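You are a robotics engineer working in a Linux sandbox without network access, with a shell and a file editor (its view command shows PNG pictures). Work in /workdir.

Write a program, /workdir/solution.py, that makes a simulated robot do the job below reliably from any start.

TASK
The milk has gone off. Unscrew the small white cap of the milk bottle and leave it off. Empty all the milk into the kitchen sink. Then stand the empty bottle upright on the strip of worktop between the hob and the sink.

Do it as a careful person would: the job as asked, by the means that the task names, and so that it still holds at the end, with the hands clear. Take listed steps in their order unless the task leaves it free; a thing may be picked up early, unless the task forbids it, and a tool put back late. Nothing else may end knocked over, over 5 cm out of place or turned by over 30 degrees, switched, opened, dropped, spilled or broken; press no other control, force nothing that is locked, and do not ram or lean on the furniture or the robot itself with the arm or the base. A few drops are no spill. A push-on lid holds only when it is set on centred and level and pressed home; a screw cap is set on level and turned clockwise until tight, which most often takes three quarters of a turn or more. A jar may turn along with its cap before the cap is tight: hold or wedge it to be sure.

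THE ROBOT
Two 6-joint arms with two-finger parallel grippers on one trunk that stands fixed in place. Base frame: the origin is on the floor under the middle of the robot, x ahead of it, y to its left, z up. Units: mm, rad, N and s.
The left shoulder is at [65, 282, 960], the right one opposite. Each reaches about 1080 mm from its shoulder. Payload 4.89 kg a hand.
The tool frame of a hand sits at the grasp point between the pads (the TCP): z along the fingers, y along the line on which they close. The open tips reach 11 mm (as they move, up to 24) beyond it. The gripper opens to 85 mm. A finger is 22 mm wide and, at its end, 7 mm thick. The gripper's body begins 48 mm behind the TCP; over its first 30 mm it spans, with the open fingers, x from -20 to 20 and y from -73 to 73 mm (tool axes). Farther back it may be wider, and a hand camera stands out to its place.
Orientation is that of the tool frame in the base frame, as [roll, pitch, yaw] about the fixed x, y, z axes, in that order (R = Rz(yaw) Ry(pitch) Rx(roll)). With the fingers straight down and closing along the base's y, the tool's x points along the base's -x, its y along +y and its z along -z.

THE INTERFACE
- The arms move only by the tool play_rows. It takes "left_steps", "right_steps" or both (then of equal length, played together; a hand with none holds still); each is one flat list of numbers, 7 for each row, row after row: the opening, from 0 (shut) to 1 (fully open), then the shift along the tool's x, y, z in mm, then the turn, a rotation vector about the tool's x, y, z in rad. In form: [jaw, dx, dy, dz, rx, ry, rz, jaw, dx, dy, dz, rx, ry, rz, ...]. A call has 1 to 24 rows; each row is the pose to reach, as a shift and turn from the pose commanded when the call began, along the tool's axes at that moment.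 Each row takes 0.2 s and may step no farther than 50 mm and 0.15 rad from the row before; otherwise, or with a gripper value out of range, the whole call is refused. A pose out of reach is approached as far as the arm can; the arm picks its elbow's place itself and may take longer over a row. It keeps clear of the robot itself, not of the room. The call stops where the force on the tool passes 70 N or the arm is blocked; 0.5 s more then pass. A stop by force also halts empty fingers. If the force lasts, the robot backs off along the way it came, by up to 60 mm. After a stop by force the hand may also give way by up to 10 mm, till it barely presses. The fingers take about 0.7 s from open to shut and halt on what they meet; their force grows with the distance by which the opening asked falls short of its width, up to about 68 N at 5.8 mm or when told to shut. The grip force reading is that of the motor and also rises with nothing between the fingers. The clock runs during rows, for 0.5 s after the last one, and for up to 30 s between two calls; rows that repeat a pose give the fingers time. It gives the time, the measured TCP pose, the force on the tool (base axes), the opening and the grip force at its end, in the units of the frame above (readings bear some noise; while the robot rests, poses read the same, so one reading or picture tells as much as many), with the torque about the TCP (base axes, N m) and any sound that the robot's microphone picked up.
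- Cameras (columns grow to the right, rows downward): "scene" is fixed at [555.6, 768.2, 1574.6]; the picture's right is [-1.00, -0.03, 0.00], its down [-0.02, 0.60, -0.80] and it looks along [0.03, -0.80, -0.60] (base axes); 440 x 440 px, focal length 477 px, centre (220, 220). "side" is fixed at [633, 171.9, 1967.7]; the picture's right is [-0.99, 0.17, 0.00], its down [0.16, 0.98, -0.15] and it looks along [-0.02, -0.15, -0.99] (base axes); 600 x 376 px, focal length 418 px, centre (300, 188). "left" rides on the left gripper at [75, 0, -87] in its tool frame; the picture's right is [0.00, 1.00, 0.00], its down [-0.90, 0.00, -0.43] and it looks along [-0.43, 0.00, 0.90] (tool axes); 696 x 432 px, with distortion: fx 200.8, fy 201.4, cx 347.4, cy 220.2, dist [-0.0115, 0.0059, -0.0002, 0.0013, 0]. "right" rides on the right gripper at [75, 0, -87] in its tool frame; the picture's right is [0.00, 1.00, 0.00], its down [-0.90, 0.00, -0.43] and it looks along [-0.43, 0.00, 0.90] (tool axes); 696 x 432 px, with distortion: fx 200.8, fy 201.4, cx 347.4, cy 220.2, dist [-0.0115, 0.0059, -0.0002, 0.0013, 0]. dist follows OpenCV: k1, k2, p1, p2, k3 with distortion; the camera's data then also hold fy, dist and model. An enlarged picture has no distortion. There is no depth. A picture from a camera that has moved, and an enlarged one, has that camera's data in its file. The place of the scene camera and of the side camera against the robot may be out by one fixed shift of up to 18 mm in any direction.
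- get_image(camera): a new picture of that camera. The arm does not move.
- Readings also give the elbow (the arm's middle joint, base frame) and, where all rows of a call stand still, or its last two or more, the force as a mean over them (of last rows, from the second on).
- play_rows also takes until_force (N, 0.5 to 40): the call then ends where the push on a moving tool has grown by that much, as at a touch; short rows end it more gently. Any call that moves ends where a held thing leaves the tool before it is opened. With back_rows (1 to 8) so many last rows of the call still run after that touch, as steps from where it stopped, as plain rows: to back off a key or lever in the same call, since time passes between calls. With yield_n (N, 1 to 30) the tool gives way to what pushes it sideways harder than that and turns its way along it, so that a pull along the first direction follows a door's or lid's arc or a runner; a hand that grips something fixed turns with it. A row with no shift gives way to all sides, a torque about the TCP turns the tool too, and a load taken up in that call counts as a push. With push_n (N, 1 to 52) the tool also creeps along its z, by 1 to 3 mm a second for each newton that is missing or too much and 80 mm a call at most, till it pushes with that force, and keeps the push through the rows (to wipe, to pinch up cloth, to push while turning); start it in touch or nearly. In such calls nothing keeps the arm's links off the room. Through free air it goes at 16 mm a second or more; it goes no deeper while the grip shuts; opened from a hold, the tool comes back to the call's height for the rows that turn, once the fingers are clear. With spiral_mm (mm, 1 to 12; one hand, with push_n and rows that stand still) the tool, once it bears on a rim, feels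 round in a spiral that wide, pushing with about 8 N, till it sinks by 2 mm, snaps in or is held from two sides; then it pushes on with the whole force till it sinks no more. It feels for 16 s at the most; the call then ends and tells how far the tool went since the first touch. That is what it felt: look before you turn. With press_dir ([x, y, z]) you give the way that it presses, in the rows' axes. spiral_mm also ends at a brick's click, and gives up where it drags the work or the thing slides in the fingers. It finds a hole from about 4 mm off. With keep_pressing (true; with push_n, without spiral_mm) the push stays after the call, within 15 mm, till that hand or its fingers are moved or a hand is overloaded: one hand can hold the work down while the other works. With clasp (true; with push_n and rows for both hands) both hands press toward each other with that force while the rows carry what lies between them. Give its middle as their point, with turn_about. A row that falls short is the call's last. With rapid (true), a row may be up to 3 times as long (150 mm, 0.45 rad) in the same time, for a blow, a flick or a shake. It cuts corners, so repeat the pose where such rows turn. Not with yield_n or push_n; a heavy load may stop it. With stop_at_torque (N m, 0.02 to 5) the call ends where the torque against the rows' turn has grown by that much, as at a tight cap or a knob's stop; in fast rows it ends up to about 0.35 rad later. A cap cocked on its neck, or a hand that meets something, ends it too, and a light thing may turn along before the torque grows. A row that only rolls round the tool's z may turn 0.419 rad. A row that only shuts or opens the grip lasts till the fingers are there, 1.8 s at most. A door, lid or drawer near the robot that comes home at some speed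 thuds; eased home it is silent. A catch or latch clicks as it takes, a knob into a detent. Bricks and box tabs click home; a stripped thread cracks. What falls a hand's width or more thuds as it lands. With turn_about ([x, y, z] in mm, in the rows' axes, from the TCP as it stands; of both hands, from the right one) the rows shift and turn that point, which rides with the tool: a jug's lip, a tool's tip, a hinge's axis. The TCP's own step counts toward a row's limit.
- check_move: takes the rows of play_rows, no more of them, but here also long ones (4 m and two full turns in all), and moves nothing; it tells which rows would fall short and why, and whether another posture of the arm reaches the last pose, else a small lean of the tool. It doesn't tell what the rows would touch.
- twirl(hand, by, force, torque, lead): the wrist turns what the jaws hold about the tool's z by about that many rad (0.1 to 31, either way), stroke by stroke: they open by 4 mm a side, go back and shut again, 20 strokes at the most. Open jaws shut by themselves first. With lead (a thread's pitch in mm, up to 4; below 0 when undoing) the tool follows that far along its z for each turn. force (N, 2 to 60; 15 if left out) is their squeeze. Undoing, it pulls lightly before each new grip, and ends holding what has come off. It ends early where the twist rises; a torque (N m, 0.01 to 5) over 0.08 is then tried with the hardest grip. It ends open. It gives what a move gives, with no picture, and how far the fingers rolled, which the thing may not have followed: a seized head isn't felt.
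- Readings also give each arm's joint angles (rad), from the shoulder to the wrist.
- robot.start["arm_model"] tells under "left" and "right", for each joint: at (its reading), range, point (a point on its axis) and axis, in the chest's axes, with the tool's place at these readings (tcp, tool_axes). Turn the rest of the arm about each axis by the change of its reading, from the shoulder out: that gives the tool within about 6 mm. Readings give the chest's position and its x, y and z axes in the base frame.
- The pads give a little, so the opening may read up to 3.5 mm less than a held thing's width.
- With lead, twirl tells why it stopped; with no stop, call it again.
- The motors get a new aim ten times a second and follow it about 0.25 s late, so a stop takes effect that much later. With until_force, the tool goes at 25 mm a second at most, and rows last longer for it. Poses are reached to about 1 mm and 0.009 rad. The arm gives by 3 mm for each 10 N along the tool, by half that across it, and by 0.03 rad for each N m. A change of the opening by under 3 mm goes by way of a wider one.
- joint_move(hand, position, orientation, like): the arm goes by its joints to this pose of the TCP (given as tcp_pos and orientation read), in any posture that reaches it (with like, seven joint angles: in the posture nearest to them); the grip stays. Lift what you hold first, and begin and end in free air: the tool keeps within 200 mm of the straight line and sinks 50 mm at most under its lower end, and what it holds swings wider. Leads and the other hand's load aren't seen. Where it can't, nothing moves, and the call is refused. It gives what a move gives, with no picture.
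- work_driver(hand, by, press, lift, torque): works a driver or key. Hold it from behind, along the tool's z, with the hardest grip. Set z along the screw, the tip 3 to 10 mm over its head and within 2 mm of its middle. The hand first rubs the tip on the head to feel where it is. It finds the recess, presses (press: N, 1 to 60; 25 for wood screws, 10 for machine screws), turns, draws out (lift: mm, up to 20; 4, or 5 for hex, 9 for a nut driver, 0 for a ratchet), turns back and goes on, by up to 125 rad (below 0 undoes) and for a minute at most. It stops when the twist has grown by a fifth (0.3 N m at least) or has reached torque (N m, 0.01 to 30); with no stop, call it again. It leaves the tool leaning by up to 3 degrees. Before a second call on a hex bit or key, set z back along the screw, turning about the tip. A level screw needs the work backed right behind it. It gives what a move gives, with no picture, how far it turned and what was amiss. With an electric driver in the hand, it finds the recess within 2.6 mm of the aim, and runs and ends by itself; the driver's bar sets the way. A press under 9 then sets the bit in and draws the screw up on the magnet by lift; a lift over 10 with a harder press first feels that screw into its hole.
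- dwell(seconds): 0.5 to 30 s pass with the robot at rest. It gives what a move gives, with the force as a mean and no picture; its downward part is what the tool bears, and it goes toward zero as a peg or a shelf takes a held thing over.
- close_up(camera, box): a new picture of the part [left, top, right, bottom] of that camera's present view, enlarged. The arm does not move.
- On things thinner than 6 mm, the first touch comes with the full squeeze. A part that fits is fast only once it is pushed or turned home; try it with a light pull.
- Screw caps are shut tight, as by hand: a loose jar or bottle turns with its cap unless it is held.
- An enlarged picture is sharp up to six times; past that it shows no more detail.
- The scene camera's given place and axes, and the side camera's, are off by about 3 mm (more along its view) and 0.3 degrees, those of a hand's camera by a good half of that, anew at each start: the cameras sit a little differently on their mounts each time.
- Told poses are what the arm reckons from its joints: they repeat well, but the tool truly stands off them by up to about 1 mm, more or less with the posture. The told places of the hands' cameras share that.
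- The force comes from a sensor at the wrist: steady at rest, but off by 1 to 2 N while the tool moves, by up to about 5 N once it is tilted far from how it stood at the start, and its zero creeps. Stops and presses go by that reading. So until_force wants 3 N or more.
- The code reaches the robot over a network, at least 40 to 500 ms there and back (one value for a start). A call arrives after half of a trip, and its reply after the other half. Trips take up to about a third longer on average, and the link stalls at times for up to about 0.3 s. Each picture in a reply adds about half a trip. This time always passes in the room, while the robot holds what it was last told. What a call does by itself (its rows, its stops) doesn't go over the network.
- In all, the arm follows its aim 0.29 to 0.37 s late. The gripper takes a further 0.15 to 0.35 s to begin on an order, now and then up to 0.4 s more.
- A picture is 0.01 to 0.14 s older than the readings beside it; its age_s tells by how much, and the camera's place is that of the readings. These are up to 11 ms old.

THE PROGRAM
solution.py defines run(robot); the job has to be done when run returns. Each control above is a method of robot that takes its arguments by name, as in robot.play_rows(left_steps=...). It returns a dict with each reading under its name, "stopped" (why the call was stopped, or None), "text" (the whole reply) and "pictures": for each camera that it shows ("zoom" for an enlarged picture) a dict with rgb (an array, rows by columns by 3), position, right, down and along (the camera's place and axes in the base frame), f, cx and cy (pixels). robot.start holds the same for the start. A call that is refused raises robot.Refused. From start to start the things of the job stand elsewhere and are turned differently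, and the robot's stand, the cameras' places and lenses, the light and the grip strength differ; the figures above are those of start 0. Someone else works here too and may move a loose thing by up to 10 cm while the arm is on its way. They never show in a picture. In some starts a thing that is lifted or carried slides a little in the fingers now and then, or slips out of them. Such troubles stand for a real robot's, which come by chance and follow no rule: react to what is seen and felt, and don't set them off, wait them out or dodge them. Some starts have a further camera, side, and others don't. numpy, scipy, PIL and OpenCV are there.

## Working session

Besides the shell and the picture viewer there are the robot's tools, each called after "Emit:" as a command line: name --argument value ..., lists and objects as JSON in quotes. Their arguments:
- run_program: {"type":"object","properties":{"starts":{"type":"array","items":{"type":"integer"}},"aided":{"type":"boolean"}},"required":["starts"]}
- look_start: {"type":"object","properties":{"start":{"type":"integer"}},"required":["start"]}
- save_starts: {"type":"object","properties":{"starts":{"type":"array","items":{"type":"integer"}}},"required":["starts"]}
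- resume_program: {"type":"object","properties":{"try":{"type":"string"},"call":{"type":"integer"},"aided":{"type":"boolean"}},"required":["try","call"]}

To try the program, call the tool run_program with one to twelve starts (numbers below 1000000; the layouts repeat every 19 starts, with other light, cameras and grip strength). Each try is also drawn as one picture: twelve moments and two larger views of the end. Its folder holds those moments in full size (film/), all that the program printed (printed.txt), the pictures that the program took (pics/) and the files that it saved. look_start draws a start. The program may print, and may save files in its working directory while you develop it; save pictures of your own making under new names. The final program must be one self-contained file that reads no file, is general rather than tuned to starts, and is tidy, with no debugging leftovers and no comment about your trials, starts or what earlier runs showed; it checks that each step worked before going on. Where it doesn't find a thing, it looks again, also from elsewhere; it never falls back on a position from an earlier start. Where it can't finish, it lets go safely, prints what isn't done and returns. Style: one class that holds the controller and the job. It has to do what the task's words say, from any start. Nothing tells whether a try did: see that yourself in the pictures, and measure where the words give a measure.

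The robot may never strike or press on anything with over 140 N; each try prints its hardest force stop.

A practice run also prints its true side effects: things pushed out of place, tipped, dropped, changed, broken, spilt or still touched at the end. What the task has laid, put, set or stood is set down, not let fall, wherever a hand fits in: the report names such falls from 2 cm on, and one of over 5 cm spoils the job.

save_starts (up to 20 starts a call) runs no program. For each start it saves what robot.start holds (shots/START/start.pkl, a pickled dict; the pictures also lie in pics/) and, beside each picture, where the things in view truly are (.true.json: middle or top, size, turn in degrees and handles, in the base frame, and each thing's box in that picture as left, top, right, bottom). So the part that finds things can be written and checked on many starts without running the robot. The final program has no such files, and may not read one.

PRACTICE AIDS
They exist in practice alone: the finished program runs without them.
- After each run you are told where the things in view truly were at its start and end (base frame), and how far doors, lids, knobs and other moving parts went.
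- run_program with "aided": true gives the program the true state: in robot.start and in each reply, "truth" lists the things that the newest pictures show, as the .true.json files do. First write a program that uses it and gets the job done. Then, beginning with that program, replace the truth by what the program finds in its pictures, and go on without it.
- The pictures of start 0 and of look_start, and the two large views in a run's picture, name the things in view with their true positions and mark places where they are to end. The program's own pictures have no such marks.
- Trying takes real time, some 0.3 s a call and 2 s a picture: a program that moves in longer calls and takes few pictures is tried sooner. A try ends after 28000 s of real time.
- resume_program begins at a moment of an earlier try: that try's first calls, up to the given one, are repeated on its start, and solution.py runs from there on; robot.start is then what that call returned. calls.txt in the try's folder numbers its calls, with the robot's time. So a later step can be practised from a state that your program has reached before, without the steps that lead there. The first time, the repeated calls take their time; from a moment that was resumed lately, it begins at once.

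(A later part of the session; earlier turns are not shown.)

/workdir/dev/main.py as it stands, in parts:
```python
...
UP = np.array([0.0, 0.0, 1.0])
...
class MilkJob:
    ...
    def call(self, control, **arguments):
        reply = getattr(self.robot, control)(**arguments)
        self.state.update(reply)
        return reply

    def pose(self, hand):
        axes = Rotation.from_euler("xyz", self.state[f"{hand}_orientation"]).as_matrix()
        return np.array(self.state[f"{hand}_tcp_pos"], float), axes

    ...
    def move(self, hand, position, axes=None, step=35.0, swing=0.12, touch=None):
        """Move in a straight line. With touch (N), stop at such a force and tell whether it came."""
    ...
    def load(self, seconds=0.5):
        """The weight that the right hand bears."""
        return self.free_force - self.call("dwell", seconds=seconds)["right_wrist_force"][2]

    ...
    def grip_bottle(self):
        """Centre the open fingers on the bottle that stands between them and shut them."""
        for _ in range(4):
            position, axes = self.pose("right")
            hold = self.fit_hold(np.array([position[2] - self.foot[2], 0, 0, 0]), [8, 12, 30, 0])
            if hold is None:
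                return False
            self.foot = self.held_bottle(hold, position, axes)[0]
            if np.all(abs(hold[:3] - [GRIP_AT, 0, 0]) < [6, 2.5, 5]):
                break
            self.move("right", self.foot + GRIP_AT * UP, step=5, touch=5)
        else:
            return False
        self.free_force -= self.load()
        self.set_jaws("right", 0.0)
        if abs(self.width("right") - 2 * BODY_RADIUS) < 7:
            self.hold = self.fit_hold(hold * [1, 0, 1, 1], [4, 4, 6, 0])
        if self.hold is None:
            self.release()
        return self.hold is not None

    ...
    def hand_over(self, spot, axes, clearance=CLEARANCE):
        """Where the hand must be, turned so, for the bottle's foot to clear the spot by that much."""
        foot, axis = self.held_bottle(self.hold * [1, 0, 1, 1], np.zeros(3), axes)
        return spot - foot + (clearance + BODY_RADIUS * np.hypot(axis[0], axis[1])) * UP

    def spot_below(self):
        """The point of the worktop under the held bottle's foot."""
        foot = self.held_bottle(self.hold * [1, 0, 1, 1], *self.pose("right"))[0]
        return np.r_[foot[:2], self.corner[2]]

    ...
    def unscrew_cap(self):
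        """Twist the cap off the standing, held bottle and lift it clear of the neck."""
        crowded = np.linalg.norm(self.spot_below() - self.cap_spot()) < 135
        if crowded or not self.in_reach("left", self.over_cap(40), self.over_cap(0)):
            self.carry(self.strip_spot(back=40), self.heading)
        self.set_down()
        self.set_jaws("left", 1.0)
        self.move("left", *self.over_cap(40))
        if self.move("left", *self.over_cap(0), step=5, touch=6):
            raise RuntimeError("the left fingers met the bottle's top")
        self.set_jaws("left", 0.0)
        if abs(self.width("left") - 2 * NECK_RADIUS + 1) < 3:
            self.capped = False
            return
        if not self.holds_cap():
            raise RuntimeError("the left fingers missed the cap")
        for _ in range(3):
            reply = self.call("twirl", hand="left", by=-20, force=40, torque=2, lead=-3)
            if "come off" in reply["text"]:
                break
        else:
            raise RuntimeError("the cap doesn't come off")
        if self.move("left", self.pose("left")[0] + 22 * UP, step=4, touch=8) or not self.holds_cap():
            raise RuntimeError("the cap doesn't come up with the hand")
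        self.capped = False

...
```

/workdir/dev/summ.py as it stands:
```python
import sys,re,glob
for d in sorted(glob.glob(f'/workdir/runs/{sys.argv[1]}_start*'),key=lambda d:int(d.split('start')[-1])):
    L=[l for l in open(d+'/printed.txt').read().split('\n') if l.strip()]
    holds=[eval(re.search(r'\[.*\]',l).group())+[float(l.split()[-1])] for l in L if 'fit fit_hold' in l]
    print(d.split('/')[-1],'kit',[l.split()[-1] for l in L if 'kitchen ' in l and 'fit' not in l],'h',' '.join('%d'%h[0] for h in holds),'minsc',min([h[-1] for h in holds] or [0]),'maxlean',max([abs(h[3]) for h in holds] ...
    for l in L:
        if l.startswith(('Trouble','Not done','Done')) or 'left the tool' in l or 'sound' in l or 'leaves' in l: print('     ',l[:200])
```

Emit:
resume_program --try "011_start45" --call 39 --aided true

```text
start 45: the program crashed; ended at 85 s after 2 calls; force stops 0; side effects: milk bottle is still touched; milk bottle/cap is still touched; picture: runs/012_start45/film.png
truly, at the start (base frame, mm): milk bottle middle [724.0, 265.0, 1020.0], turned 30.0 degrees; sink bowl middle [886.0, -190.0, 752.0], turned -90.0 degrees; worktop by the hob top [780.0, 200.0, 910.0], turned -90.0 degrees; milk bottle cap middle [724.0, 265.0, 1126.0], turned 30.0 degrees; back hob knob middle [710.0, 395.0, 920.0], turned to 240.0 degrees (shut 240.0, open 0.0); kitchen window handle middle [275.0, 628.0, 1280.0], turned to 90.0 degrees (shut 0.0, open 90.0); front hob knob middle [710.0, 495.0, 920.0], turned to 240.0 degrees (shut 240.0, open 0.0)
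truly, at the end (base frame, mm): milk bottle middle [725.0, 264.0, 1020.0], turned 30.0 degrees; sink bowl middle [886.0, -190.0, 752.0], turned -90.0 degrees; worktop by the hob top [780.0, 200.0, 910.0], turned -90.0 degrees; milk bottle cap middle [725.0, 264.0, 1130.0], turned 51.0 degrees; back hob knob middle [710.0, 395.0, 920.0], turned to 240.0 degrees (shut 240.0, open 0.0); front hob knob middle [710.0, 495.0, 920.0], turned to 240.0 degrees (shut 240.0, open 0.0); program dial middle [594.0, 417.0, 762.0], turned to 0.0 degrees (shut 0.0, open 315.0); oven cloth middle [821.0, 592.0, 1165.0], its own corners [[740.0, 591.0, 1111.0], [886.0, 585.0, 1103.0], [895.0, 600.0, 1118.0], [756.0, 593.0, 1108.0]], 12% lying open; garlic bulb middle [1067.0, 207.0, 934.0], turned -89.0 degrees; garlic bulb middle [1067.0, 165.0, 934.0], turned -90.0 degrees; garlic jar middle [1085.0, 190.0, 972.0], turned -90.0 degrees; onion net middle [1090.0, 198.0, 967.0]; serving spoon middle [1049.0, 55.0, 1031.0], turned -90.0 degrees; skimmer middle [1076.0, 86.0, 1038.0], turned -70.0 degrees; oven door middle [848.0, 637.0, 1102.0], turned to -0.0 degrees (shut 0.0, open 88.0); garlic bulb middle [1109.0, 184.0, 934.0], turned -90.0 degrees
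truly, parts that move: back hob knob turns from 240 (shut) to 0 (open) degrees: 240 at the start, 240 to 240 on the way, 240 at the end; kitchen window handle turns from 0 (shut) to 90 (open) degrees: 90 at the start, 90 to 90 on the way, 90 at the end; front hob knob turns from 240 (shut) to 0 (open) degrees: 240 at the start, 240 to 240 on the way, 240 at the end; program dial turns from 0 (shut) to 315 (open) degrees: 0 at the start, 0 to 0 on the way, 0 at the end; soap drawer slides from 0 (shut) to 170 (open) mm: 0 at the start, 0 to 0 on the way, 0 at the end; oven door turns from 0 (shut) to 88 (open) degrees: -0 at the start, -0 to -0 on the way, -0 at the end
83.2 [724.2, 265.4, 1137.7] [-0.3, -0.7, 0.5] [0.02, 0.0, -0.06] 42.0 None [([725.0, 264.0, 1130.0], 0)]
84.5 [724.2, 265.4, 1137.8] [-0.4, -0.2, -0.4] [-0.02, 0.09, -0.01] 42.0 stopped in row 3 (left hand): the force on the tool changed by as much as was asked; the commanded pose now lies on the row's line, as far along as the tool got [([725.0, 264.0, 1130.0], 0)]
Traceback (most recent call last):
  File "solution.py", line 9, in run
    show(robot.get_image(camera='right'))
    ~~~~^^^^^^^^^^^^^^^^^^^^^^^^^^^^^^^^^
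  File "solution.py", line 3, in show
    print(r['time'],r['left_tcp_pos'],r['left_wrist_force'],r['left_ft_torque'],r['left_width'],r['stopped'],[(T[n]['centre'],T[n]['tilt']) for n in ('milk bottle cap',) if n in T])
          ~^^^^^^^^
KeyError: 'time'
```

```bash
cd /workdir && cat > solution.py <<'EOF'
def show(r):
    T={t['name']:t for t in r.get('truth',[])}
    x = [l[:110] for l in r['text'].split('\n') if not l.startswith(('left_', 'right_', 'chest', 'time', 'right joints', 'left joints'))]
    print(r['time'],r['left_tcp_pos'],r['left_wrist_force'],r['left_ft_torque'],r['left_width'],r['left_joint angles'][6],x,[(T[n]['centre'],T[n]['tilt'],T[n].get('turn')) for n in ('milk bottle cap',) if n in T])
def run(robot):
    show(robot.start)
    show(robot.twirl(hand='left',by=1.0,force=40,torque=0.3,lead=3))
    show(robot.twirl(hand='left',by=-20,force=40,torque=2,lead=-3))
    rows=[]
    for i in range(1,7): rows+=[0,0,0,-4*i,0,0,0]
    show(robot.play_rows(left_steps=rows,until_force=8))
EOF
```

```text
(no output)
```

Emit:
resume_program --try "011_start45" --call 39 --aided true

```text
start 45: the program ran to its end; ended at 102 s after 3 calls; force stops 0; side effects: milk bottle is still touched; milk bottle/cap is still touched; picture: runs/013_start45/film.png
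truly, at the start (base frame, mm): milk bottle middle [724.0, 265.0, 1020.0], turned 30.0 degrees; sink bowl middle [886.0, -190.0, 752.0], turned -90.0 degrees; worktop by the hob top [780.0, 200.0, 910.0], turned -90.0 degrees; milk bottle cap middle [724.0, 265.0, 1126.0], turned 30.0 degrees; back hob knob middle [710.0, 395.0, 920.0], turned to 240.0 degrees (shut 240.0, open 0.0); kitchen window handle middle [275.0, 628.0, 1280.0], turned to 90.0 degrees (shut 0.0, open 90.0); front hob knob middle [710.0, 495.0, 920.0], turned to 240.0 degrees (shut 240.0, open 0.0)
truly, at the end (base frame, mm): milk bottle middle [725.0, 264.0, 1020.0], turned 30.0 degrees; sink bowl middle [886.0, -190.0, 752.0], turned -90.0 degrees; worktop by the hob top [780.0, 200.0, 910.0], turned -90.0 degrees; milk bottle cap middle [725.0, 264.0, 1160.0], turned -106.0 degrees; back hob knob middle [710.0, 395.0, 920.0], turned to 240.0 degrees (shut 240.0, open 0.0); front hob knob middle [710.0, 495.0, 920.0], turned to 240.0 degrees (shut 240.0, open 0.0); oven cloth middle [821.0, 592.0, 1165.0], its own corners [[740.0, 591.0, 1111.0], [886.0, 585.0, 1103.0], [895.0, 600.0, 1118.0], [756.0, 593.0, 1108.0]], 12% lying open; garlic bulb middle [1067.0, 207.0, 934.0], turned -89.0 degrees; garlic bulb middle [1067.0, 165.0, 934.0], turned -90.0 degrees; garlic jar middle [1085.0, 190.0, 972.0], turned -90.0 degrees; onion net middle [1090.0, 198.0, 967.0]; serving spoon middle [1049.0, 55.0, 1031.0], turned -90.0 degrees; skimmer middle [1076.0, 86.0, 1038.0], turned -70.0 degrees; oven door middle [848.0, 637.0, 1102.0], turned to -0.0 degrees (shut 0.0, open 88.0); garlic bulb middle [1109.0, 184.0, 934.0], turned -90.0 degrees; utensil holder middle [1088.0, 55.0, 980.0],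 turned -90.0 degrees
truly, parts that move: back hob knob turns from 240 (shut) to 0 (open) degrees: 240 at the start, 240 to 240 on the way, 240 at the end; kitchen window handle turns from 0 (shut) to 90 (open) degrees: 90 at the start, 90 to 90 on the way, 90 at the end; front hob knob turns from 240 (shut) to 0 (open) degrees: 240 at the start, 240 to 240 on the way, 240 at the end; oven door turns from 0 (shut) to 88 (open) degrees: -0 at the start, -0 to -0 on the way, -0 at the end
83.2 [724.2, 265.4, 1137.7] [-0.3, -0.7, 0.5] [0.02, 0.0, -0.06] 42.0 -0.826 [] [([725.0, 264.0, 1130.0], 0, None)]
89.7 [725.1, 265.8, 1137.1] [-0.2, 0.5, 0.6] [-0.08, -0.01, 0.0] 61.5 -1.831 ['fingers rolled: 0.995', 'strokes: 1'] [([725.0, 264.0, 1129.0], 0, None)]
100.2 [727.3, 263.4, 1145.0] [0.5, -0.1, -0.2] [0.02, 0.08, -0.03] 42.0 2.714 ['fingers rolled: -4.538', 'strokes: 2', 'stopped: it has come off its thread and is still held'] [([726.0, 264.0, 1136.0], 1, None)]
102.1 [726.9, 263.5, 1168.8] [-0.3, -1.0, -1.2] [0.15, -0.07, -0.04] 42.0 2.714 [] [([725.0, 264.0, 1160.0], 1, None)]
```

```bash
cd /workdir && python - <<'EOF'
p='dev/main.py'
s=open(p).read()
old='''        for _ in range(4):
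            if self.load() < 0.9:
                self.foot = self.spot_below()
                return
            if not self.move("right", self.hand_over(spot, axes, -12), axes, step=1.5, touch=3.5):
                break
'''
new='''        for _ in range(5):
            if self.load() < 0.9:
                self.foot = self.spot_below()
                return
            if not self.move("right", self.hand_over(spot, axes, -12), axes, step=1.5, touch=3.5):
                break
            self.move("right", self.pose("right")[0] - UP)    # after a touch the hand gives way and bears the load again
'''
assert old in s
s=s.replace(old,new)
old='''            if "come off" in reply["text"]:
                break
        else:
'''
new='''            if "come off" in reply["text"]:
                break
            self.call("twirl", hand="left", by=1, force=40, torque=0.3, lead=3)    # a turn back frees a cocked cap
        else:
'''
assert old in s
s=s.replace(old,new)
open(p,'w').write(s)
EOF
cat dev/main.py dev/debug_tail.py dev/inject_tail.py > solution.py; python -c "import ast;ast.parse(open('solution.py').read())"
```

```text
(no output)
```

Emit:
run_program --starts '[39,40,41,45,50,51]' --aided true

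```text
start 39: the program ran to its end; ended at 233 s after 116 calls; force stops 0; side effects: none; picture: runs/014_start39/film.png
truly, at the start (base frame, mm): milk bottle middle [730.0, 266.0, 1020.0], turned 59.0 degrees; sink bowl middle [887.0, -140.0, 752.0], turned -90.0 degrees; worktop by the hob top [780.0, 250.0, 910.0], turned -90.0 degrees; milk bottle cap middle [730.0, 266.0, 1126.0], turned 59.0 degrees
truly, at the end (base frame, mm): milk bottle middle [758.0, 247.0, 1020.0], turned 58.0 degrees; sink bowl middle [887.0, -140.0, 752.0], turned -90.0 degrees; worktop by the hob top [780.0, 250.0, 910.0], turned -90.0 degrees; milk bottle cap middle [623.0, 446.0, 917.0], turned -79.0 degrees; back hob knob middle [710.0, 445.0, 920.0], turned to 240.0 degrees (shut 240.0, open 0.0); serving spoon middle [1049.0, 105.0, 1031.0], turned -90.0 degrees; front hob knob middle [710.0, 545.0, 920.0], turned to 240.0 degrees (shut 240.0, open 0.0); skimmer middle [1076.0, 137.0, 1038.0], turned -69.0 degrees; program dial middle [594.0, 467.0, 762.0], turned to 0.0 degrees (shut 0.0, open 315.0)
truly, parts that move: back hob knob turns from 240 (shut) to 0 (open) degrees: 240 at the start, 240 to 240 on the way, 240 at the end; fan slider slides from 0 (shut) to 36 (open) mm: 0 at the start, 0 to 0 on the way, 0 at the end; program dial turns from 0 (shut) to 315 (open) degrees: 0 at the start, 0 to 0 on the way, 0 at the end; washer start button slides from 0 (shut) to 2 (open) mm: -0 at the start, -0 to -0 on the way, -0 at the end; washer power button slides from 0 (shut) to 2 (open) mm: -0 at the start, -0 to -0 on the way, -0 at the end; front hob knob turns from 240 (shut) to 0 (open) degrees: 240 at the start, 240 to 240 on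 the way, 240 at the end; oven door turns from 0 (shut) to 88 (open) degrees: -0 at the start, -0 to -0 on the way, -0 at the end; kitchen tap spout turns from 0 (shut) to 60 (open) degrees: 0 at the start, 0 to 0 on the way, 0 at the end

start 40: the program ran to its end; ended at 259 s after 117 calls; force stops 0; side effects: none; picture: runs/014_start40/film.png
truly, at the start (base frame, mm): milk bottle middle [702.0, 255.0, 1020.0], turned -63.0 degrees; sink bowl middle [886.0, -140.0, 752.0], turned -90.0 degrees; worktop by the hob top [780.0, 250.0, 910.0], turned -90.0 degrees; milk bottle cap middle [702.0, 255.0, 1126.0], turned -63.0 degrees
truly, at the end (base frame, mm): milk bottle middle [757.0, 235.0, 1020.0], turned -66.0 degrees; sink bowl middle [886.0, -140.0, 752.0], turned -90.0 degrees; worktop by the hob top [780.0, 250.0, 910.0], turned -90.0 degrees; milk bottle cap middle [622.0, 440.0, 917.0], turned 160.0 degrees; back hob knob middle [710.0, 445.0, 920.0], turned to 240.0 degrees (shut 240.0, open 0.0); serving spoon middle [1049.0, 105.0, 1031.0], turned -90.0 degrees; program dial middle [594.0, 467.0, 762.0], turned to 0.0 degrees (shut 0.0, open 315.0); front hob knob middle [710.0, 545.0, 920.0], turned to 240.0 degrees (shut 240.0, open 0.0); skimmer middle [1076.0, 136.0, 1038.0], turned -70.0 degrees; garlic bulb middle [1067.0, 215.0, 934.0], turned -90.0 degrees
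truly, parts that move: back hob knob turns from 240 (shut) to 0 (open) degrees: 240 at the start, 240 to 240 on the way, 240 at the end; fan slider slides from 0 (shut) to 36 (open) mm: 0 at the start, 0 to 0 on the way, 0 at the end; program dial turns from 0 (shut) to 315 (open) degrees: 0 at the start, 0 to 0 on the way, 0 at the end; washer start button slides from 0 (shut) to 2 (open) mm: -0 at the start, -0 to -0 on the way, -0 at the end; washer power button slides from 0 (shut) to 2 (open) mm: -0 at the start, -0 to -0 on the way, -0 at the end; front hob knob turns from 240 (shut) to 0 (open) degrees: 240 at the start, 240 to 240 on the way, 240 at the end; oven door turns from 0 (shut) to 88 (open) degrees: -0 at the start, -0 to -0 on the way, -0 at the end; kitchen tap spout turns from 0 (shut) to 60 (open) degrees: 0 at the start, 0 to 0 on the way, 0 at the end

start 41: the program ran to its end; ended at 256 s after 120 calls; force stops 0; side effects: milk bottle tipped; picture: runs/014_start41/film.png
truly, at the start (base frame, mm): milk bottle middle [707.0, 259.0, 1020.0], turned -19.0 degrees; sink bowl middle [886.0, -190.0, 752.0], turned -90.0 degrees; worktop by the hob top [780.0, 200.0, 910.0], turned -90.0 degrees; milk bottle cap middle [707.0, 259.0, 1126.0], turned -19.0 degrees
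truly, at the end (base frame, mm): milk bottle middle [850.0, 285.0, 944.0], turned -38.0 degrees; sink bowl middle [886.0, -190.0, 752.0], turned -90.0 degrees; worktop by the hob top [780.0, 200.0, 910.0], turned -90.0 degrees; fan slider middle [930.0, 252.0, 1488.0], slid to 0.0 (shut 0.0, open 36.0); milk bottle cap middle [621.0, 392.0, 917.0], turned -156.0 degrees; back hob knob middle [710.0, 395.0, 920.0], turned to 240.0 degrees (shut 240.0, open 0.0)
truly, parts that move: back hob knob turns from 240 (shut) to 0 (open) degrees: 240 at the start, 240 to 240 on the way, 240 at the end; fan slider slides from 0 (shut) to 36 (open) mm: 0 at the start, 0 to 0 on the way, 0 at the end; program dial turns from 0 (shut) to 315 (open) degrees: 0 at the start, 0 to 0 on the way, 0 at the end; front hob knob turns from 240 (shut) to 0 (open) degrees: 240 at the start, 240 to 240 on the way, 240 at the end; washer start button slides from 0 (shut) to 2 (open) mm: -0 at the start, -0 to -0 on the way, -0 at the end; washer power button slides from 0 (shut) to 2 (open) mm: -0 at the start, -0 to -0 on the way, -0 at the end; oven door turns from 0 (shut) to 88 (open) degrees: -0 at the start, -0 to -0 on the way, -0 at the end; kitchen tap spout turns from 0 (shut) to 60 (open) degrees: 0 at the start, 0 to 0 on the way, 0 at the end

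start 45: the program ran to its end; ended at 239 s after 101 calls; force stops 0; side effects: none; picture: runs/014_start45/film.png
truly, at the start (base frame, mm): milk bottle middle [724.0, 265.0, 1020.0], turned 30.0 degrees; sink bowl middle [886.0, -190.0, 752.0], turned -90.0 degrees; worktop by the hob top [780.0, 200.0, 910.0], turned -90.0 degrees; milk bottle cap middle [724.0, 265.0, 1126.0], turned 30.0 degrees; back hob knob middle [710.0, 395.0, 920.0], turned to 240.0 degrees (shut 240.0, open 0.0); kitchen window handle middle [275.0, 628.0, 1280.0], turned to 90.0 degrees (shut 0.0, open 90.0); front hob knob middle [710.0, 495.0, 920.0], turned to 240.0 degrees (shut 240.0, open 0.0)
truly, at the end (base frame, mm): milk bottle middle [757.0, 183.0, 1020.0], turned 41.0 degrees; sink bowl middle [886.0, -190.0, 752.0], turned -90.0 degrees; worktop by the hob top [780.0, 200.0, 910.0], turned -90.0 degrees; milk bottle cap middle [623.0, 388.0, 917.0], turned 92.0 degrees; back hob knob middle [710.0, 395.0, 920.0], turned to 240.0 degrees (shut 240.0, open 0.0); serving spoon middle [1049.0, 55.0, 1031.0], turned -90.0 degrees; front hob knob middle [710.0, 495.0, 920.0], turned to 240.0 degrees (shut 240.0, open 0.0)
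truly, parts that move: back hob knob turns from 240 (shut) to 0 (open) degrees: 240 at the start, 240 to 240 on the way, 240 at the end; kitchen window handle turns from 0 (shut) to 90 (open) degrees: 90 at the start, 90 to 90 on the way, 90 at the end; front hob knob turns from 240 (shut) to 0 (open) degrees: 240 at the start, 240 to 240 on the way, 240 at the end; fan slider slides from 0 (shut) to 36 (open) mm: 0 at the start, 0 to 0 on the way, 0 at the end; washer power button slides from 0 (shut) to 2 (open) mm: -0 at the start, -0 to -0 on the way, -0 at the end; oven door turns from 0 (shut) to 88 (open) degrees: -0 at the start, -0 to -0 on the way, -0 at the end; kitchen tap spout turns from 0 (shut) to 60 (open) degrees: 0 at the start, 0 to 0 on the way, 0 at the end; kitchen tap lever turns from 0 (shut) to 40 (open) degrees: 0 at the start, 0 to 0 on the way, 0 at the end

start 50: the program ran to its end; ended at 198 s after 98 calls; force stops 0; side effects: none; picture: runs/014_start50/film.png
truly, at the start (base frame, mm): milk bottle middle [701.0, 228.0, 1020.0], turned 33.0 degrees; sink bowl middle [886.0, -190.0, 752.0], turned -90.0 degrees; worktop by the hob top [780.0, 200.0, 910.0], turned -90.0 degrees; milk bottle cap middle [701.0, 228.0, 1126.0], turned 33.0 degrees
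truly, at the end (base frame, mm): milk bottle middle [759.0, 190.0, 1020.0], turned 41.0 degrees; sink bowl middle [886.0, -190.0, 752.0], turned -90.0 degrees; worktop by the hob top [780.0, 200.0, 910.0], turned -90.0 degrees; milk bottle cap middle [624.0, 392.0, 917.0], turned -107.0 degrees; back hob knob middle [710.0, 395.0, 920.0], turned to 240.0 degrees (shut 240.0, open 0.0); serving spoon middle [1049.0, 55.0, 1031.0], turned -90.0 degrees; program dial middle [594.0, 417.0, 762.0], turned to 0.0 degrees (shut 0.0, open 315.0); front hob knob middle [710.0, 495.0, 920.0], turned to 240.0 degrees (shut 240.0, open 0.0); skimmer middle [1076.0, 86.0, 1038.0], turned -70.0 degrees
truly, parts that move: back hob knob turns from 240 (shut) to 0 (open) degrees: 240 at the start, 240 to 240 on the way, 240 at the end; fan slider slides from 0 (shut) to 36 (open) mm: 0 at the start, 0 to 0 on the way, 0 at the end; program dial turns from 0 (shut) to 315 (open) degrees: 0 at the start, 0 to 0 on the way, 0 at the end; front hob knob turns from 240 (shut) to 0 (open) degrees: 240 at the start, 240 to 240 on the way, 240 at the end; washer power button slides from 0 (shut) to 2 (open) mm: -0 at the start, -0 to -0 on the way, -0 at the end; oven door turns from 0 (shut) to 88 (open) degrees: -0 at the start, -0 to -0 on the way, -0 at the end; kitchen tap spout turns from 0 (shut) to 60 (open) degrees: 0 at the start, 0 to 0 on the way, 0 at the end; kitchen tap lever turns from 0 (shut) to 40 (open) degrees: 0 at the start, 0 to 0 on the way, 0 at the end

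start 51: the program ran to its end; ended at 183 s after 87 calls; force stops 0; side effects: none; picture: runs/014_start51/film.png
truly, at the start (base frame, mm): milk bottle middle [730.0, 216.0, 1020.0], turned 51.0 degrees; sink bowl middle [887.0, -190.0, 752.0], turned -90.0 degrees; worktop by the hob top [780.0, 200.0, 910.0], turned -90.0 degrees; milk bottle cap middle [730.0, 216.0, 1126.0], turned 51.0 degrees
truly, at the end (base frame, mm): milk bottle middle [764.0, 188.0, 1020.0], turned 51.0 degrees; sink bowl middle [887.0, -190.0, 752.0], turned -90.0 degrees; worktop by the hob top [780.0, 200.0, 910.0], turned -90.0 degrees; milk bottle cap middle [623.0, 389.0, 917.0], turned -85.0 degrees; back hob knob middle [710.0, 395.0, 920.0], turned to 240.0 degrees (shut 240.0, open 0.0); serving spoon middle [1049.0, 55.0, 1031.0], turned -90.0 degrees; front hob knob middle [710.0, 495.0, 920.0], turned to 240.0 degrees (shut 240.0, open 0.0); skimmer middle [1076.0, 87.0, 1038.0], turned -69.0 degrees
truly, parts that move: back hob knob turns from 240 (shut) to 0 (open) degrees: 240 at the start, 240 to 240 on the way, 240 at the end; fan slider slides from 0 (shut) to 36 (open) mm: 0 at the start, 0 to 0 on the way, 0 at the end; washer start button slides from 0 (shut) to 2 (open) mm: -0 at the start, -0 to -0 on the way, -0 at the end; washer power button slides from 0 (shut) to 2 (open) mm: -0 at the start, -0 to -0 on the way, -0 at the end; program dial turns from 0 (shut) to 315 (open) degrees: 0 at the start, 0 to 0 on the way, 0 at the end; front hob knob turns from 240 (shut) to 0 (open) degrees: 240 at the start, 240 to 240 on the way, 240 at the end; oven door turns from 0 (shut) to 88 (open) degrees: -0 at the start, -0 to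 -0 on the way, -0 at the end; kitchen tap spout turns from 0 (shut) to 60 (open) degrees: 0 at the start, 0 to 0 on the way, 0 at the end
```

```bash
cd /workdir && python dev/summ.py 014; grep -v '^\s*$' runs/014_start41/printed.txt | grep -A200 INJECT | grep -v "fit_standing \[" | cut -c1-170
```

```text
014_start39 kit ['1.53', '1.84'] h 99 99 99 99 99 131 131 131 100 100 98 98 100 98 100 100 98 98 98 98 98 98 100 100 98 98 98 minsc 0.42 maxlean 0.04
      Trouble: the bottle has slid in the fingers
      Done.
014_start40 kit ['1.34', '1.7'] h 100 100 102 100 100 100 138 138 138 138 102 97 99 97 97 97 97 97 97 97 97 97 97 97 97 97 97 97 97 97 minsc 0.35 maxlean 0.06
      Trouble: the bottle has slid in the fingers
      Done.
014_start41 kit ['1.32', '1.49'] h 99 99 119 119 119 119 119 119 149 145 147 147 161 163 145 149 151 151 151 151 153 100 minsc 0.07 maxlean 0.4
      Trouble: the bottle could not be gripped anew
      Trouble: the bottle is not to be seen standing on the worktop
      Trouble: the bottle is not to be seen standing on the worktop
      Trouble: the bottle is not to be seen standing on the worktop
      Not done: stand the bottle between hob and sink
014_start45 kit ['1.67', '1.78'] h 99 99 99 99 101 99 99 101 99 99 99 95 91 93 91 93 93 91 91 93 91 minsc 0.41 maxlean 0.02
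      Trouble: the cap doesn't come up with the hand
      Done.
014_start50 kit ['1.31', '1.59'] h 100 100 124 101 101 101 101 101 101 101 99 107 107 107 107 105 105 107 107 107 107 107 107 minsc 0.46 maxlean 0.1
      Done.
014_start51 kit ['1.67', '1.76'] h 100 102 102 102 102 100 100 102 100 102 102 102 102 100 100 102 102 102 100 102 minsc 0.42 maxlean 0.04
      Done.
INJECT 7
49 move<tilt_to<empty_bottle r 116.3 [799.1, 26.0, 1056.0] [1.6, -1.1, -2.5] 67.6 0.1 ('tle', [794, 43, 1024], 26)
   !! ['stopped in row 3 (right hand): the force on the tool changed by as much as was asked; the commanded pose now l']
50 move<tilt_to<empty_bottle r 118.8 [799.2, 26.8, 1086.3] [1.6, -0.2, -8.5] 62.0 73.3 ('tle', [793, 49, 1052], 30)
51 look<fit_hold<check_hold r 118.8 [799.2, 26.8, 1086.3] [1.6, -0.2, -8.5] 62.0 73.3 ('tle', [793, 49, 1052], 30)
      fit fit_hold [149.8, -3.0, 0.0, -0.4] 0.26
52 move<tilt_to<empty_bottle r 123.2 [811.4, -10.8, 1039.8] [0.7, 0.8, -7.6] 62.0 73.0 ('tle', [801, 20, 1014], 47)
53 look<fit_hold<check_hold r 123.2 [811.4, -10.8, 1039.8] [0.7, 0.8, -7.6] 62.0 73.0 ('tle', [801, 20, 1014], 47)
      fit fit_hold [145.8, -2.5, 3.0, -0.34] 0.2
54 move<tilt_to<empty_bottle r 129.5 [818.8, -23.1, 1021.1] [0.6, 0.0, -7.7] 62.0 72.9 ('tle', [805, 13, 1005], 64)
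55 look<fit_hold<check_hold r 129.5 [818.8, -23.1, 1021.1] [0.6, 0.0, -7.7] 62.0 72.9 ('tle', [805, 13, 1005], 64)
      fit fit_hold [147.8, -3.0, 4.0, -0.3] 0.22
56 move<tilt_to<empty_bottle r 136.1 [821.4, -27.9, 1019.4] [0.6, 0.0, -7.4] 62.0 72.5 ('tle', [806, 11, 1015], 81)
57 look<fit_hold<check_hold r 136.1 [821.4, -27.9, 1019.4] [0.6, 0.0, -7.4] 62.0 72.5 ('tle', [806, 11, 1015], 81)
      fit fit_hold [147.8, -3.5, 7.0, -0.14] 0.17
58 move<tilt_to<empty_bottle r 142.7 [818.2, -21.1, 1021.1] [0.9, 0.3, -4.6] 62.0 71.2 ('tle', [803, 18, 1029], 99)
59 look<fit_hold<check_hold r 142.7 [818.2, -21.1, 1021.1] [0.9, 0.3, -4.6] 62.0 71.2 ('tle', [803, 18, 1029], 99)
      fit fit_hold [161.8, 0.5, -4.0, -0.38] 0.21
60 move<tilt_to<empty_bottle r 148.1 [811.4, -10.3, 1019.4] [1.1, 0.0, -3.5] 62.0 70.3 ('tle', [798, 26, 1036], 112)
61 look<fit_hold<check_hold r 148.1 [811.4, -10.3, 1019.4] [1.1, 0.0, -3.5] 62.0 70.3 ('tle', [798, 26, 1036], 112)
      fit fit_hold [163.8, 0.5, -4.0, -0.36] 0.16
62 load<empty_bottle r 152.6 [811.4, -10.4, 1019.4] [0.9, -0.4, -3.2] 62.0 70.8 ('tle', [798, 26, 1036], 112)
63 load<empty_bottle r 156.3 [811.4, -10.3, 1019.4] [1.2, -0.7, -2.4] 62.0 70.4 ('tle', [798, 26, 1036], 112)
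64 load<empty_bottle r 159.9 [811.4, -10.4, 1019.4] [1.2, -0.4, -3.0] 62.0 70.3 ('tle', [798, 26, 1036], 112)
65 move<tilt_to<raise_bottle r 163.0 [820.7, -27.0, 1020.0] [0.3, 0.2, -3.6] 62.0 70.6 ('tle', [806, 11, 1012], 76)
66 look<fit_hold<check_hold r 163.0 [820.7, -27.0, 1020.0] [0.3, 0.2, -3.6] 62.0 70.6 ('tle', [806, 11, 1012], 76)
      fit fit_hold [145.8, -3.5, 7.0, -0.24] 0.14
67 move<tilt_to<raise_bottle r 166.7 [812.5, -10.4, 1035.3] [1.1, -1.0, -3.9] 62.0 70.5 ('tle', [802, 20, 1009], 47)
68 look<fit_hold<check_hold r 166.7 [812.5, -10.4, 1035.3] [1.1, -1.0, -3.9] 62.0 70.5 ('tle', [802, 20, 1009], 47)
      fit fit_hold [149.8, -3.5, 5.0, -0.32] 0.19
69 move<tilt_to<raise_bottle r 170.7 [790.2, 27.7, 1057.7] [0.9, -0.3, -4.3] 61.6 68.2 ('tle', [785, 49, 1023], 28)
70 look<fit_hold<check_hold r 170.7 [790.2, 27.7, 1057.7] [0.9, -0.3, -4.3] 61.6 68.2 ('tle', [785, 49, 1023], 28)
      fit fit_hold [151.8, -3.0, -11.0, -0.18] 0.24
71 move<tilt_to<raise_bottle r 174.7 [767.0, 73.6, 1069.0] [1.2, -0.9, -3.8] 61.6 68.0 ('tle', [768, 84, 1029], 9)
72 look<fit_hold<check_hold r 174.7 [767.0, 73.6, 1069.0] [1.2, -0.9, -3.8] 61.6 68.0 ('tle', [768, 84, 1030], 9)
      fit fit_hold [151.8, -3.5, -5.0, -0.32] 0.21
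73 move<tilt_to<raise_bottle r 178.8 [740.4, 122.5, 1064.7] [1.9, -0.9, -3.4] 61.6 67.9 ('tle', [747, 121, 1025], 11)
74 look<fit_hold<check_hold r 178.8 [740.4, 122.5, 1064.7] [1.9, -0.9, -3.4] 61.6 67.9 ('tle', [747, 121, 1025], 11)
      fit fit_hold [151.8, -3.5, -12.0, -0.14] 0.2
75 load<empty_bottle r 182.5 [740.2, 122.4, 1064.9] [1.8, 0.2, -3.9] 61.6 68.3 ('tle', [747, 121, 1025], 10)
76 move<lift<carry r 183.6 [740.4, 121.6, 1064.1] [1.2, 0.1, -4.4] 61.6 68.4 ('tle', [748, 120, 1024], 10)
77 look<fit_hold<check_hold r 183.6 [740.4, 121.6, 1064.1] [1.2, 0.1, -4.4] 61.6 68.4 ('tle', [748, 120, 1025], 10)
      fit fit_hold [151.8, -3.5, -12.0, -0.14] 0.2
78 load<lift<carry r 185.7 [740.5, 121.6, 1064.3] [1.2, 0.6, -4.3] 61.6 67.9 ('tle', [748, 120, 1025], 10)
79 move<carry<stand_bottle r 189.5 [758.9, 190.1, 1065.2] [0.8, -1.4, -3.0] 60.3 74.4 ('tle', [765, 192, 1023], 7)
80 look<fit_hold<check_hold r 189.5 [758.9, 190.1, 1065.2] [0.8, -1.4, -3.0] 60.3 74.4 ('tle', [765, 192, 1023], 7)
      fit fit_hold [153.8, -3.5, 7.0, -0.3] 0.27
81 move<set_down<regrip r 193.9 [791.6, 219.0, 1099.7] [0.0, -0.4, -3.1] 60.3 74.4 ('tle', [789, 213, 1058], 20)
82 load<set_down<regrip r 195.1 [791.7, 218.9, 1099.8] [0.8, 0.0, -3.1] 60.3 74.2 ('tle', [789, 213, 1058], 20)
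83 move<set_down<regrip r 200.8 [794.3, 221.9, 1066.1] [1.0, 0.3, -2.8] 60.3 74.4 ('tle', [791, 215, 1024], 21)
84 move<set_down<regrip r 202.5 [793.5, 220.8, 1064.0] [2.0, -0.3, -0.3] 60.3 74.6 ('tle', [790, 214, 1022], 21)
   !! ['stopped in row 5 (right hand): the force on the tool changed by as much as was asked; the commanded pose now l']
85 move<set_down<regrip r 203.6 [793.4, 220.9, 1064.0] [2.1, 0.0, 1.8] 60.3 74.3 ('tle', [790, 214, 1022], 21)
86 load<set_down<regrip r 204.8 [793.4, 220.9, 1064.0] [1.6, -0.2, 1.8] 60.3 74.1 ('tle', [790, 214, 1022], 21)
87 set_jaws<release<regrip r 206.7 [793.5, 220.9, 1064.0] [1.2, 0.1, -0.8] 68.7 0.0 ('tle', [850, 285, 944], 88)
88 set_jaws<release<regrip r 208.3 [793.4, 220.9, 1064.0] [1.2, -0.3, -0.9] 85.3 0.0 ('tle', [850, 285, 944], 88)
89 move<regrip<lift r 210.6 [798.2, 224.5, 1013.7] [1.4, 0.2, -0.2] 85.3 0.1 ('tle', [850, 285, 944], 88)
90 look<fit_hold<grip_bottle r 210.6 [798.2, 224.5, 1013.7] [1.4, 0.2, -0.2] 85.3 0.1 ('tle', [850, 285, 944], 88)
      fit fit_hold [100.7, 11.5, -7.0, 0.0] 0.07
Trouble: the bottle could not be gripped anew
91 move<withdraw_left<recover l 212.3 [594.4, 191.3, 1278.8] [-1.1, -0.7, 0.3] 85.3 0.0 ('tle', [850, 285, 944], 88) ('cap', [621, 392, 917], 0)
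92 move<left_to_lookout<withdraw_left l 213.3 [593.6, 191.1, 1280.0] [-1.1, -0.2, 0.4] 85.3 0.0 ('tle', [850, 285, 944], 88) ('cap', [621, 392, 917], 0)
93 move<back_off<take_bottle r 216.8 [617.5, 66.2, 1013.1] [1.9, 0.2, -0.4] 85.3 0.1 ('tle', [850, 285, 944], 88)
94 move<right_to_lookout<find_bottle r 219.3 [456.6, -72.9, 1164.4] [1.6, -0.1, -1.5] 85.3 0.1 ('tle', [850, 285, 944], 88)
95 look<find_bottle<take_bottle r 219.3 [456.6, -72.9, 1164.4] [1.6, -0.1, -1.5] 85.3 0.1 ('tle', [850, 285, 944], 88)
96 move<right_to_lookout<find_bottle r 222.3 [402.3, 10.5, 1165.3] [1.1, -0.6, -2.1] 85.3 0.0 ('tle', [850, 285, 944], 88)
97 look<find_bottle<take_bottle r 222.3 [402.3, 10.5, 1165.3] [1.1, -0.6, -2.1] 85.3 0.0 ('tle', [850, 285, 944], 88)
98 move<right_to_lookout<find_bottle r 226.0 [516.0, -126.5, 1164.6] [1.4, -0.1, 0.0] 85.3 0.1 ('tle', [850, 285, 944], 88)
99 look<find_bottle<take_bottle r 226.0 [516.0, -126.5, 1164.6] [1.4, -0.1, 0.0] 85.3 0.1 ('tle', [850, 285, 944], 88)
Trouble: the bottle is not to be seen standing on the worktop
100 move<withdraw_left<recover l 228.7 [593.7, 191.4, 1280.1] [-1.1, 0.2, -0.2] 85.3 0.0 ('tle', [850, 285, 944], 88) ('cap', [621, 392, 917], 0)
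101 move<left_to_lookout<withdraw_left l 229.7 [592.5, 191.6, 1279.9] [-1.0, 0.0, 0.1] 85.3 0.0 ('tle', [850, 285, 944], 88) ('cap', [621, 392, 917], 0)
102 move<right_to_lookout<find_bottle r 231.2 [457.1, -73.1, 1165.5] [2.5, -0.6, -0.8] 85.3 0.1 ('tle', [850, 285, 944], 88)
103 look<find_bottle<take_bottle r 231.2 [457.1, -73.1, 1165.5] [2.5, -0.6, -0.8] 85.3 0.1 ('tle', [850, 285, 944], 88)
104 move<right_to_lookout<find_bottle r 234.3 [401.9, 10.1, 1165.6] [0.3, 0.0, -1.4] 85.3 0.1 ('tle', [850, 285, 944], 88)
105 look<find_bottle<take_bottle r 234.3 [401.9, 10.1, 1165.6] [0.3, 0.0, -1.4] 85.3 0.1 ('tle', [850, 285, 944], 88)
106 move<right_to_lookout<find_bottle r 238.1 [515.1, -127.4, 1165.2] [1.7, 0.4, -0.7] 85.3 0.1 ('tle', [850, 285, 944], 88)
107 look<find_bottle<take_bottle r 238.1 [515.1, -127.4, 1165.2] [1.7, 0.4, -0.7] 85.3 0.1 ('tle', [850, 285, 944], 88)
Trouble: the bottle is not to be seen standing on the worktop
108 move<withdraw_left<recover l 240.7 [592.6, 191.6, 1280.0] [-1.7, 0.6, 0.3] 85.3 0.0 ('tle', [850, 285, 944], 88) ('cap', [621, 392, 917], 0)
109 move<left_to_lookout<withdraw_left l 241.9 [593.5, 191.5, 1279.8] [-1.6, 0.1, 0.0] 85.3 0.1 ('tle', [850, 285, 944], 88) ('cap', [621, 392, 917], 0)
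110 move<right_to_lookout<find_bottle r 243.3 [456.4, -73.3, 1165.3] [1.7, -0.2, -0.2] 85.3 0.1 ('tle', [850, 285, 944], 88)
111 look<find_bottle<take_bottle r 243.3 [456.4, -73.3, 1165.3] [1.7, -0.2, -0.2] 85.3 0.1 ('tle', [850, 285, 944], 88)
112 move<right_to_lookout<find_bottle r 246.3 [402.6, 10.7, 1164.8] [0.7, -0.7, -1.5] 85.3 0.0 ('tle', [850, 285, 944], 88)
113 look<find_bottle<take_bottle r 246.3 [402.6, 10.7, 1164.8] [0.7, -0.7, -1.5] 85.3 0.0 ('tle', [850, 285, 944], 88)
114 move<right_to_lookout<find_bottle r 250.0 [514.7, -127.7, 1164.3] [2.3, -0.4, -1.3] 85.3 0.0 ('tle', [850, 285, 944], 88)
115 look<find_bottle<take_bottle r 250.0 [514.7, -127.7, 1164.3] [2.3, -0.4, -1.3] 85.3 0.0 ('tle', [850, 285, 944], 88)
Trouble: the bottle is not to be seen standing on the worktop
116 move<withdraw_left<recover l 252.7 [593.5, 191.2, 1280.0] [-1.7, -0.1, -0.2] 85.3 0.0 ('tle', [850, 285, 944], 88) ('cap', [621, 392, 917], 0)
117 move<left_to_lookout<withdraw_left l 253.8 [593.6, 191.2, 1280.0] [-1.5, -0.4, -0.3] 85.3 0.0 ('tle', [850, 285, 944], 88) ('cap', [621, 392, 917], 0)
118 move<withdraw_left<recover l 254.9 [593.5, 191.2, 1280.0] [-1.5, -0.3, 0.0] 85.3 0.1 ('tle', [850, 285, 944], 88) ('cap', [621, 392, 917], 0)
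119 move<left_to_lookout<withdraw_left l 255.9 [593.3, 191.1, 1280.2] [-1.2, 0.0, 0.2] 85.3 0.0 ('tle', [850, 285, 944], 88) ('cap', [621, 392, 917], 0)
Not done: stand the bottle between hob and sink
```

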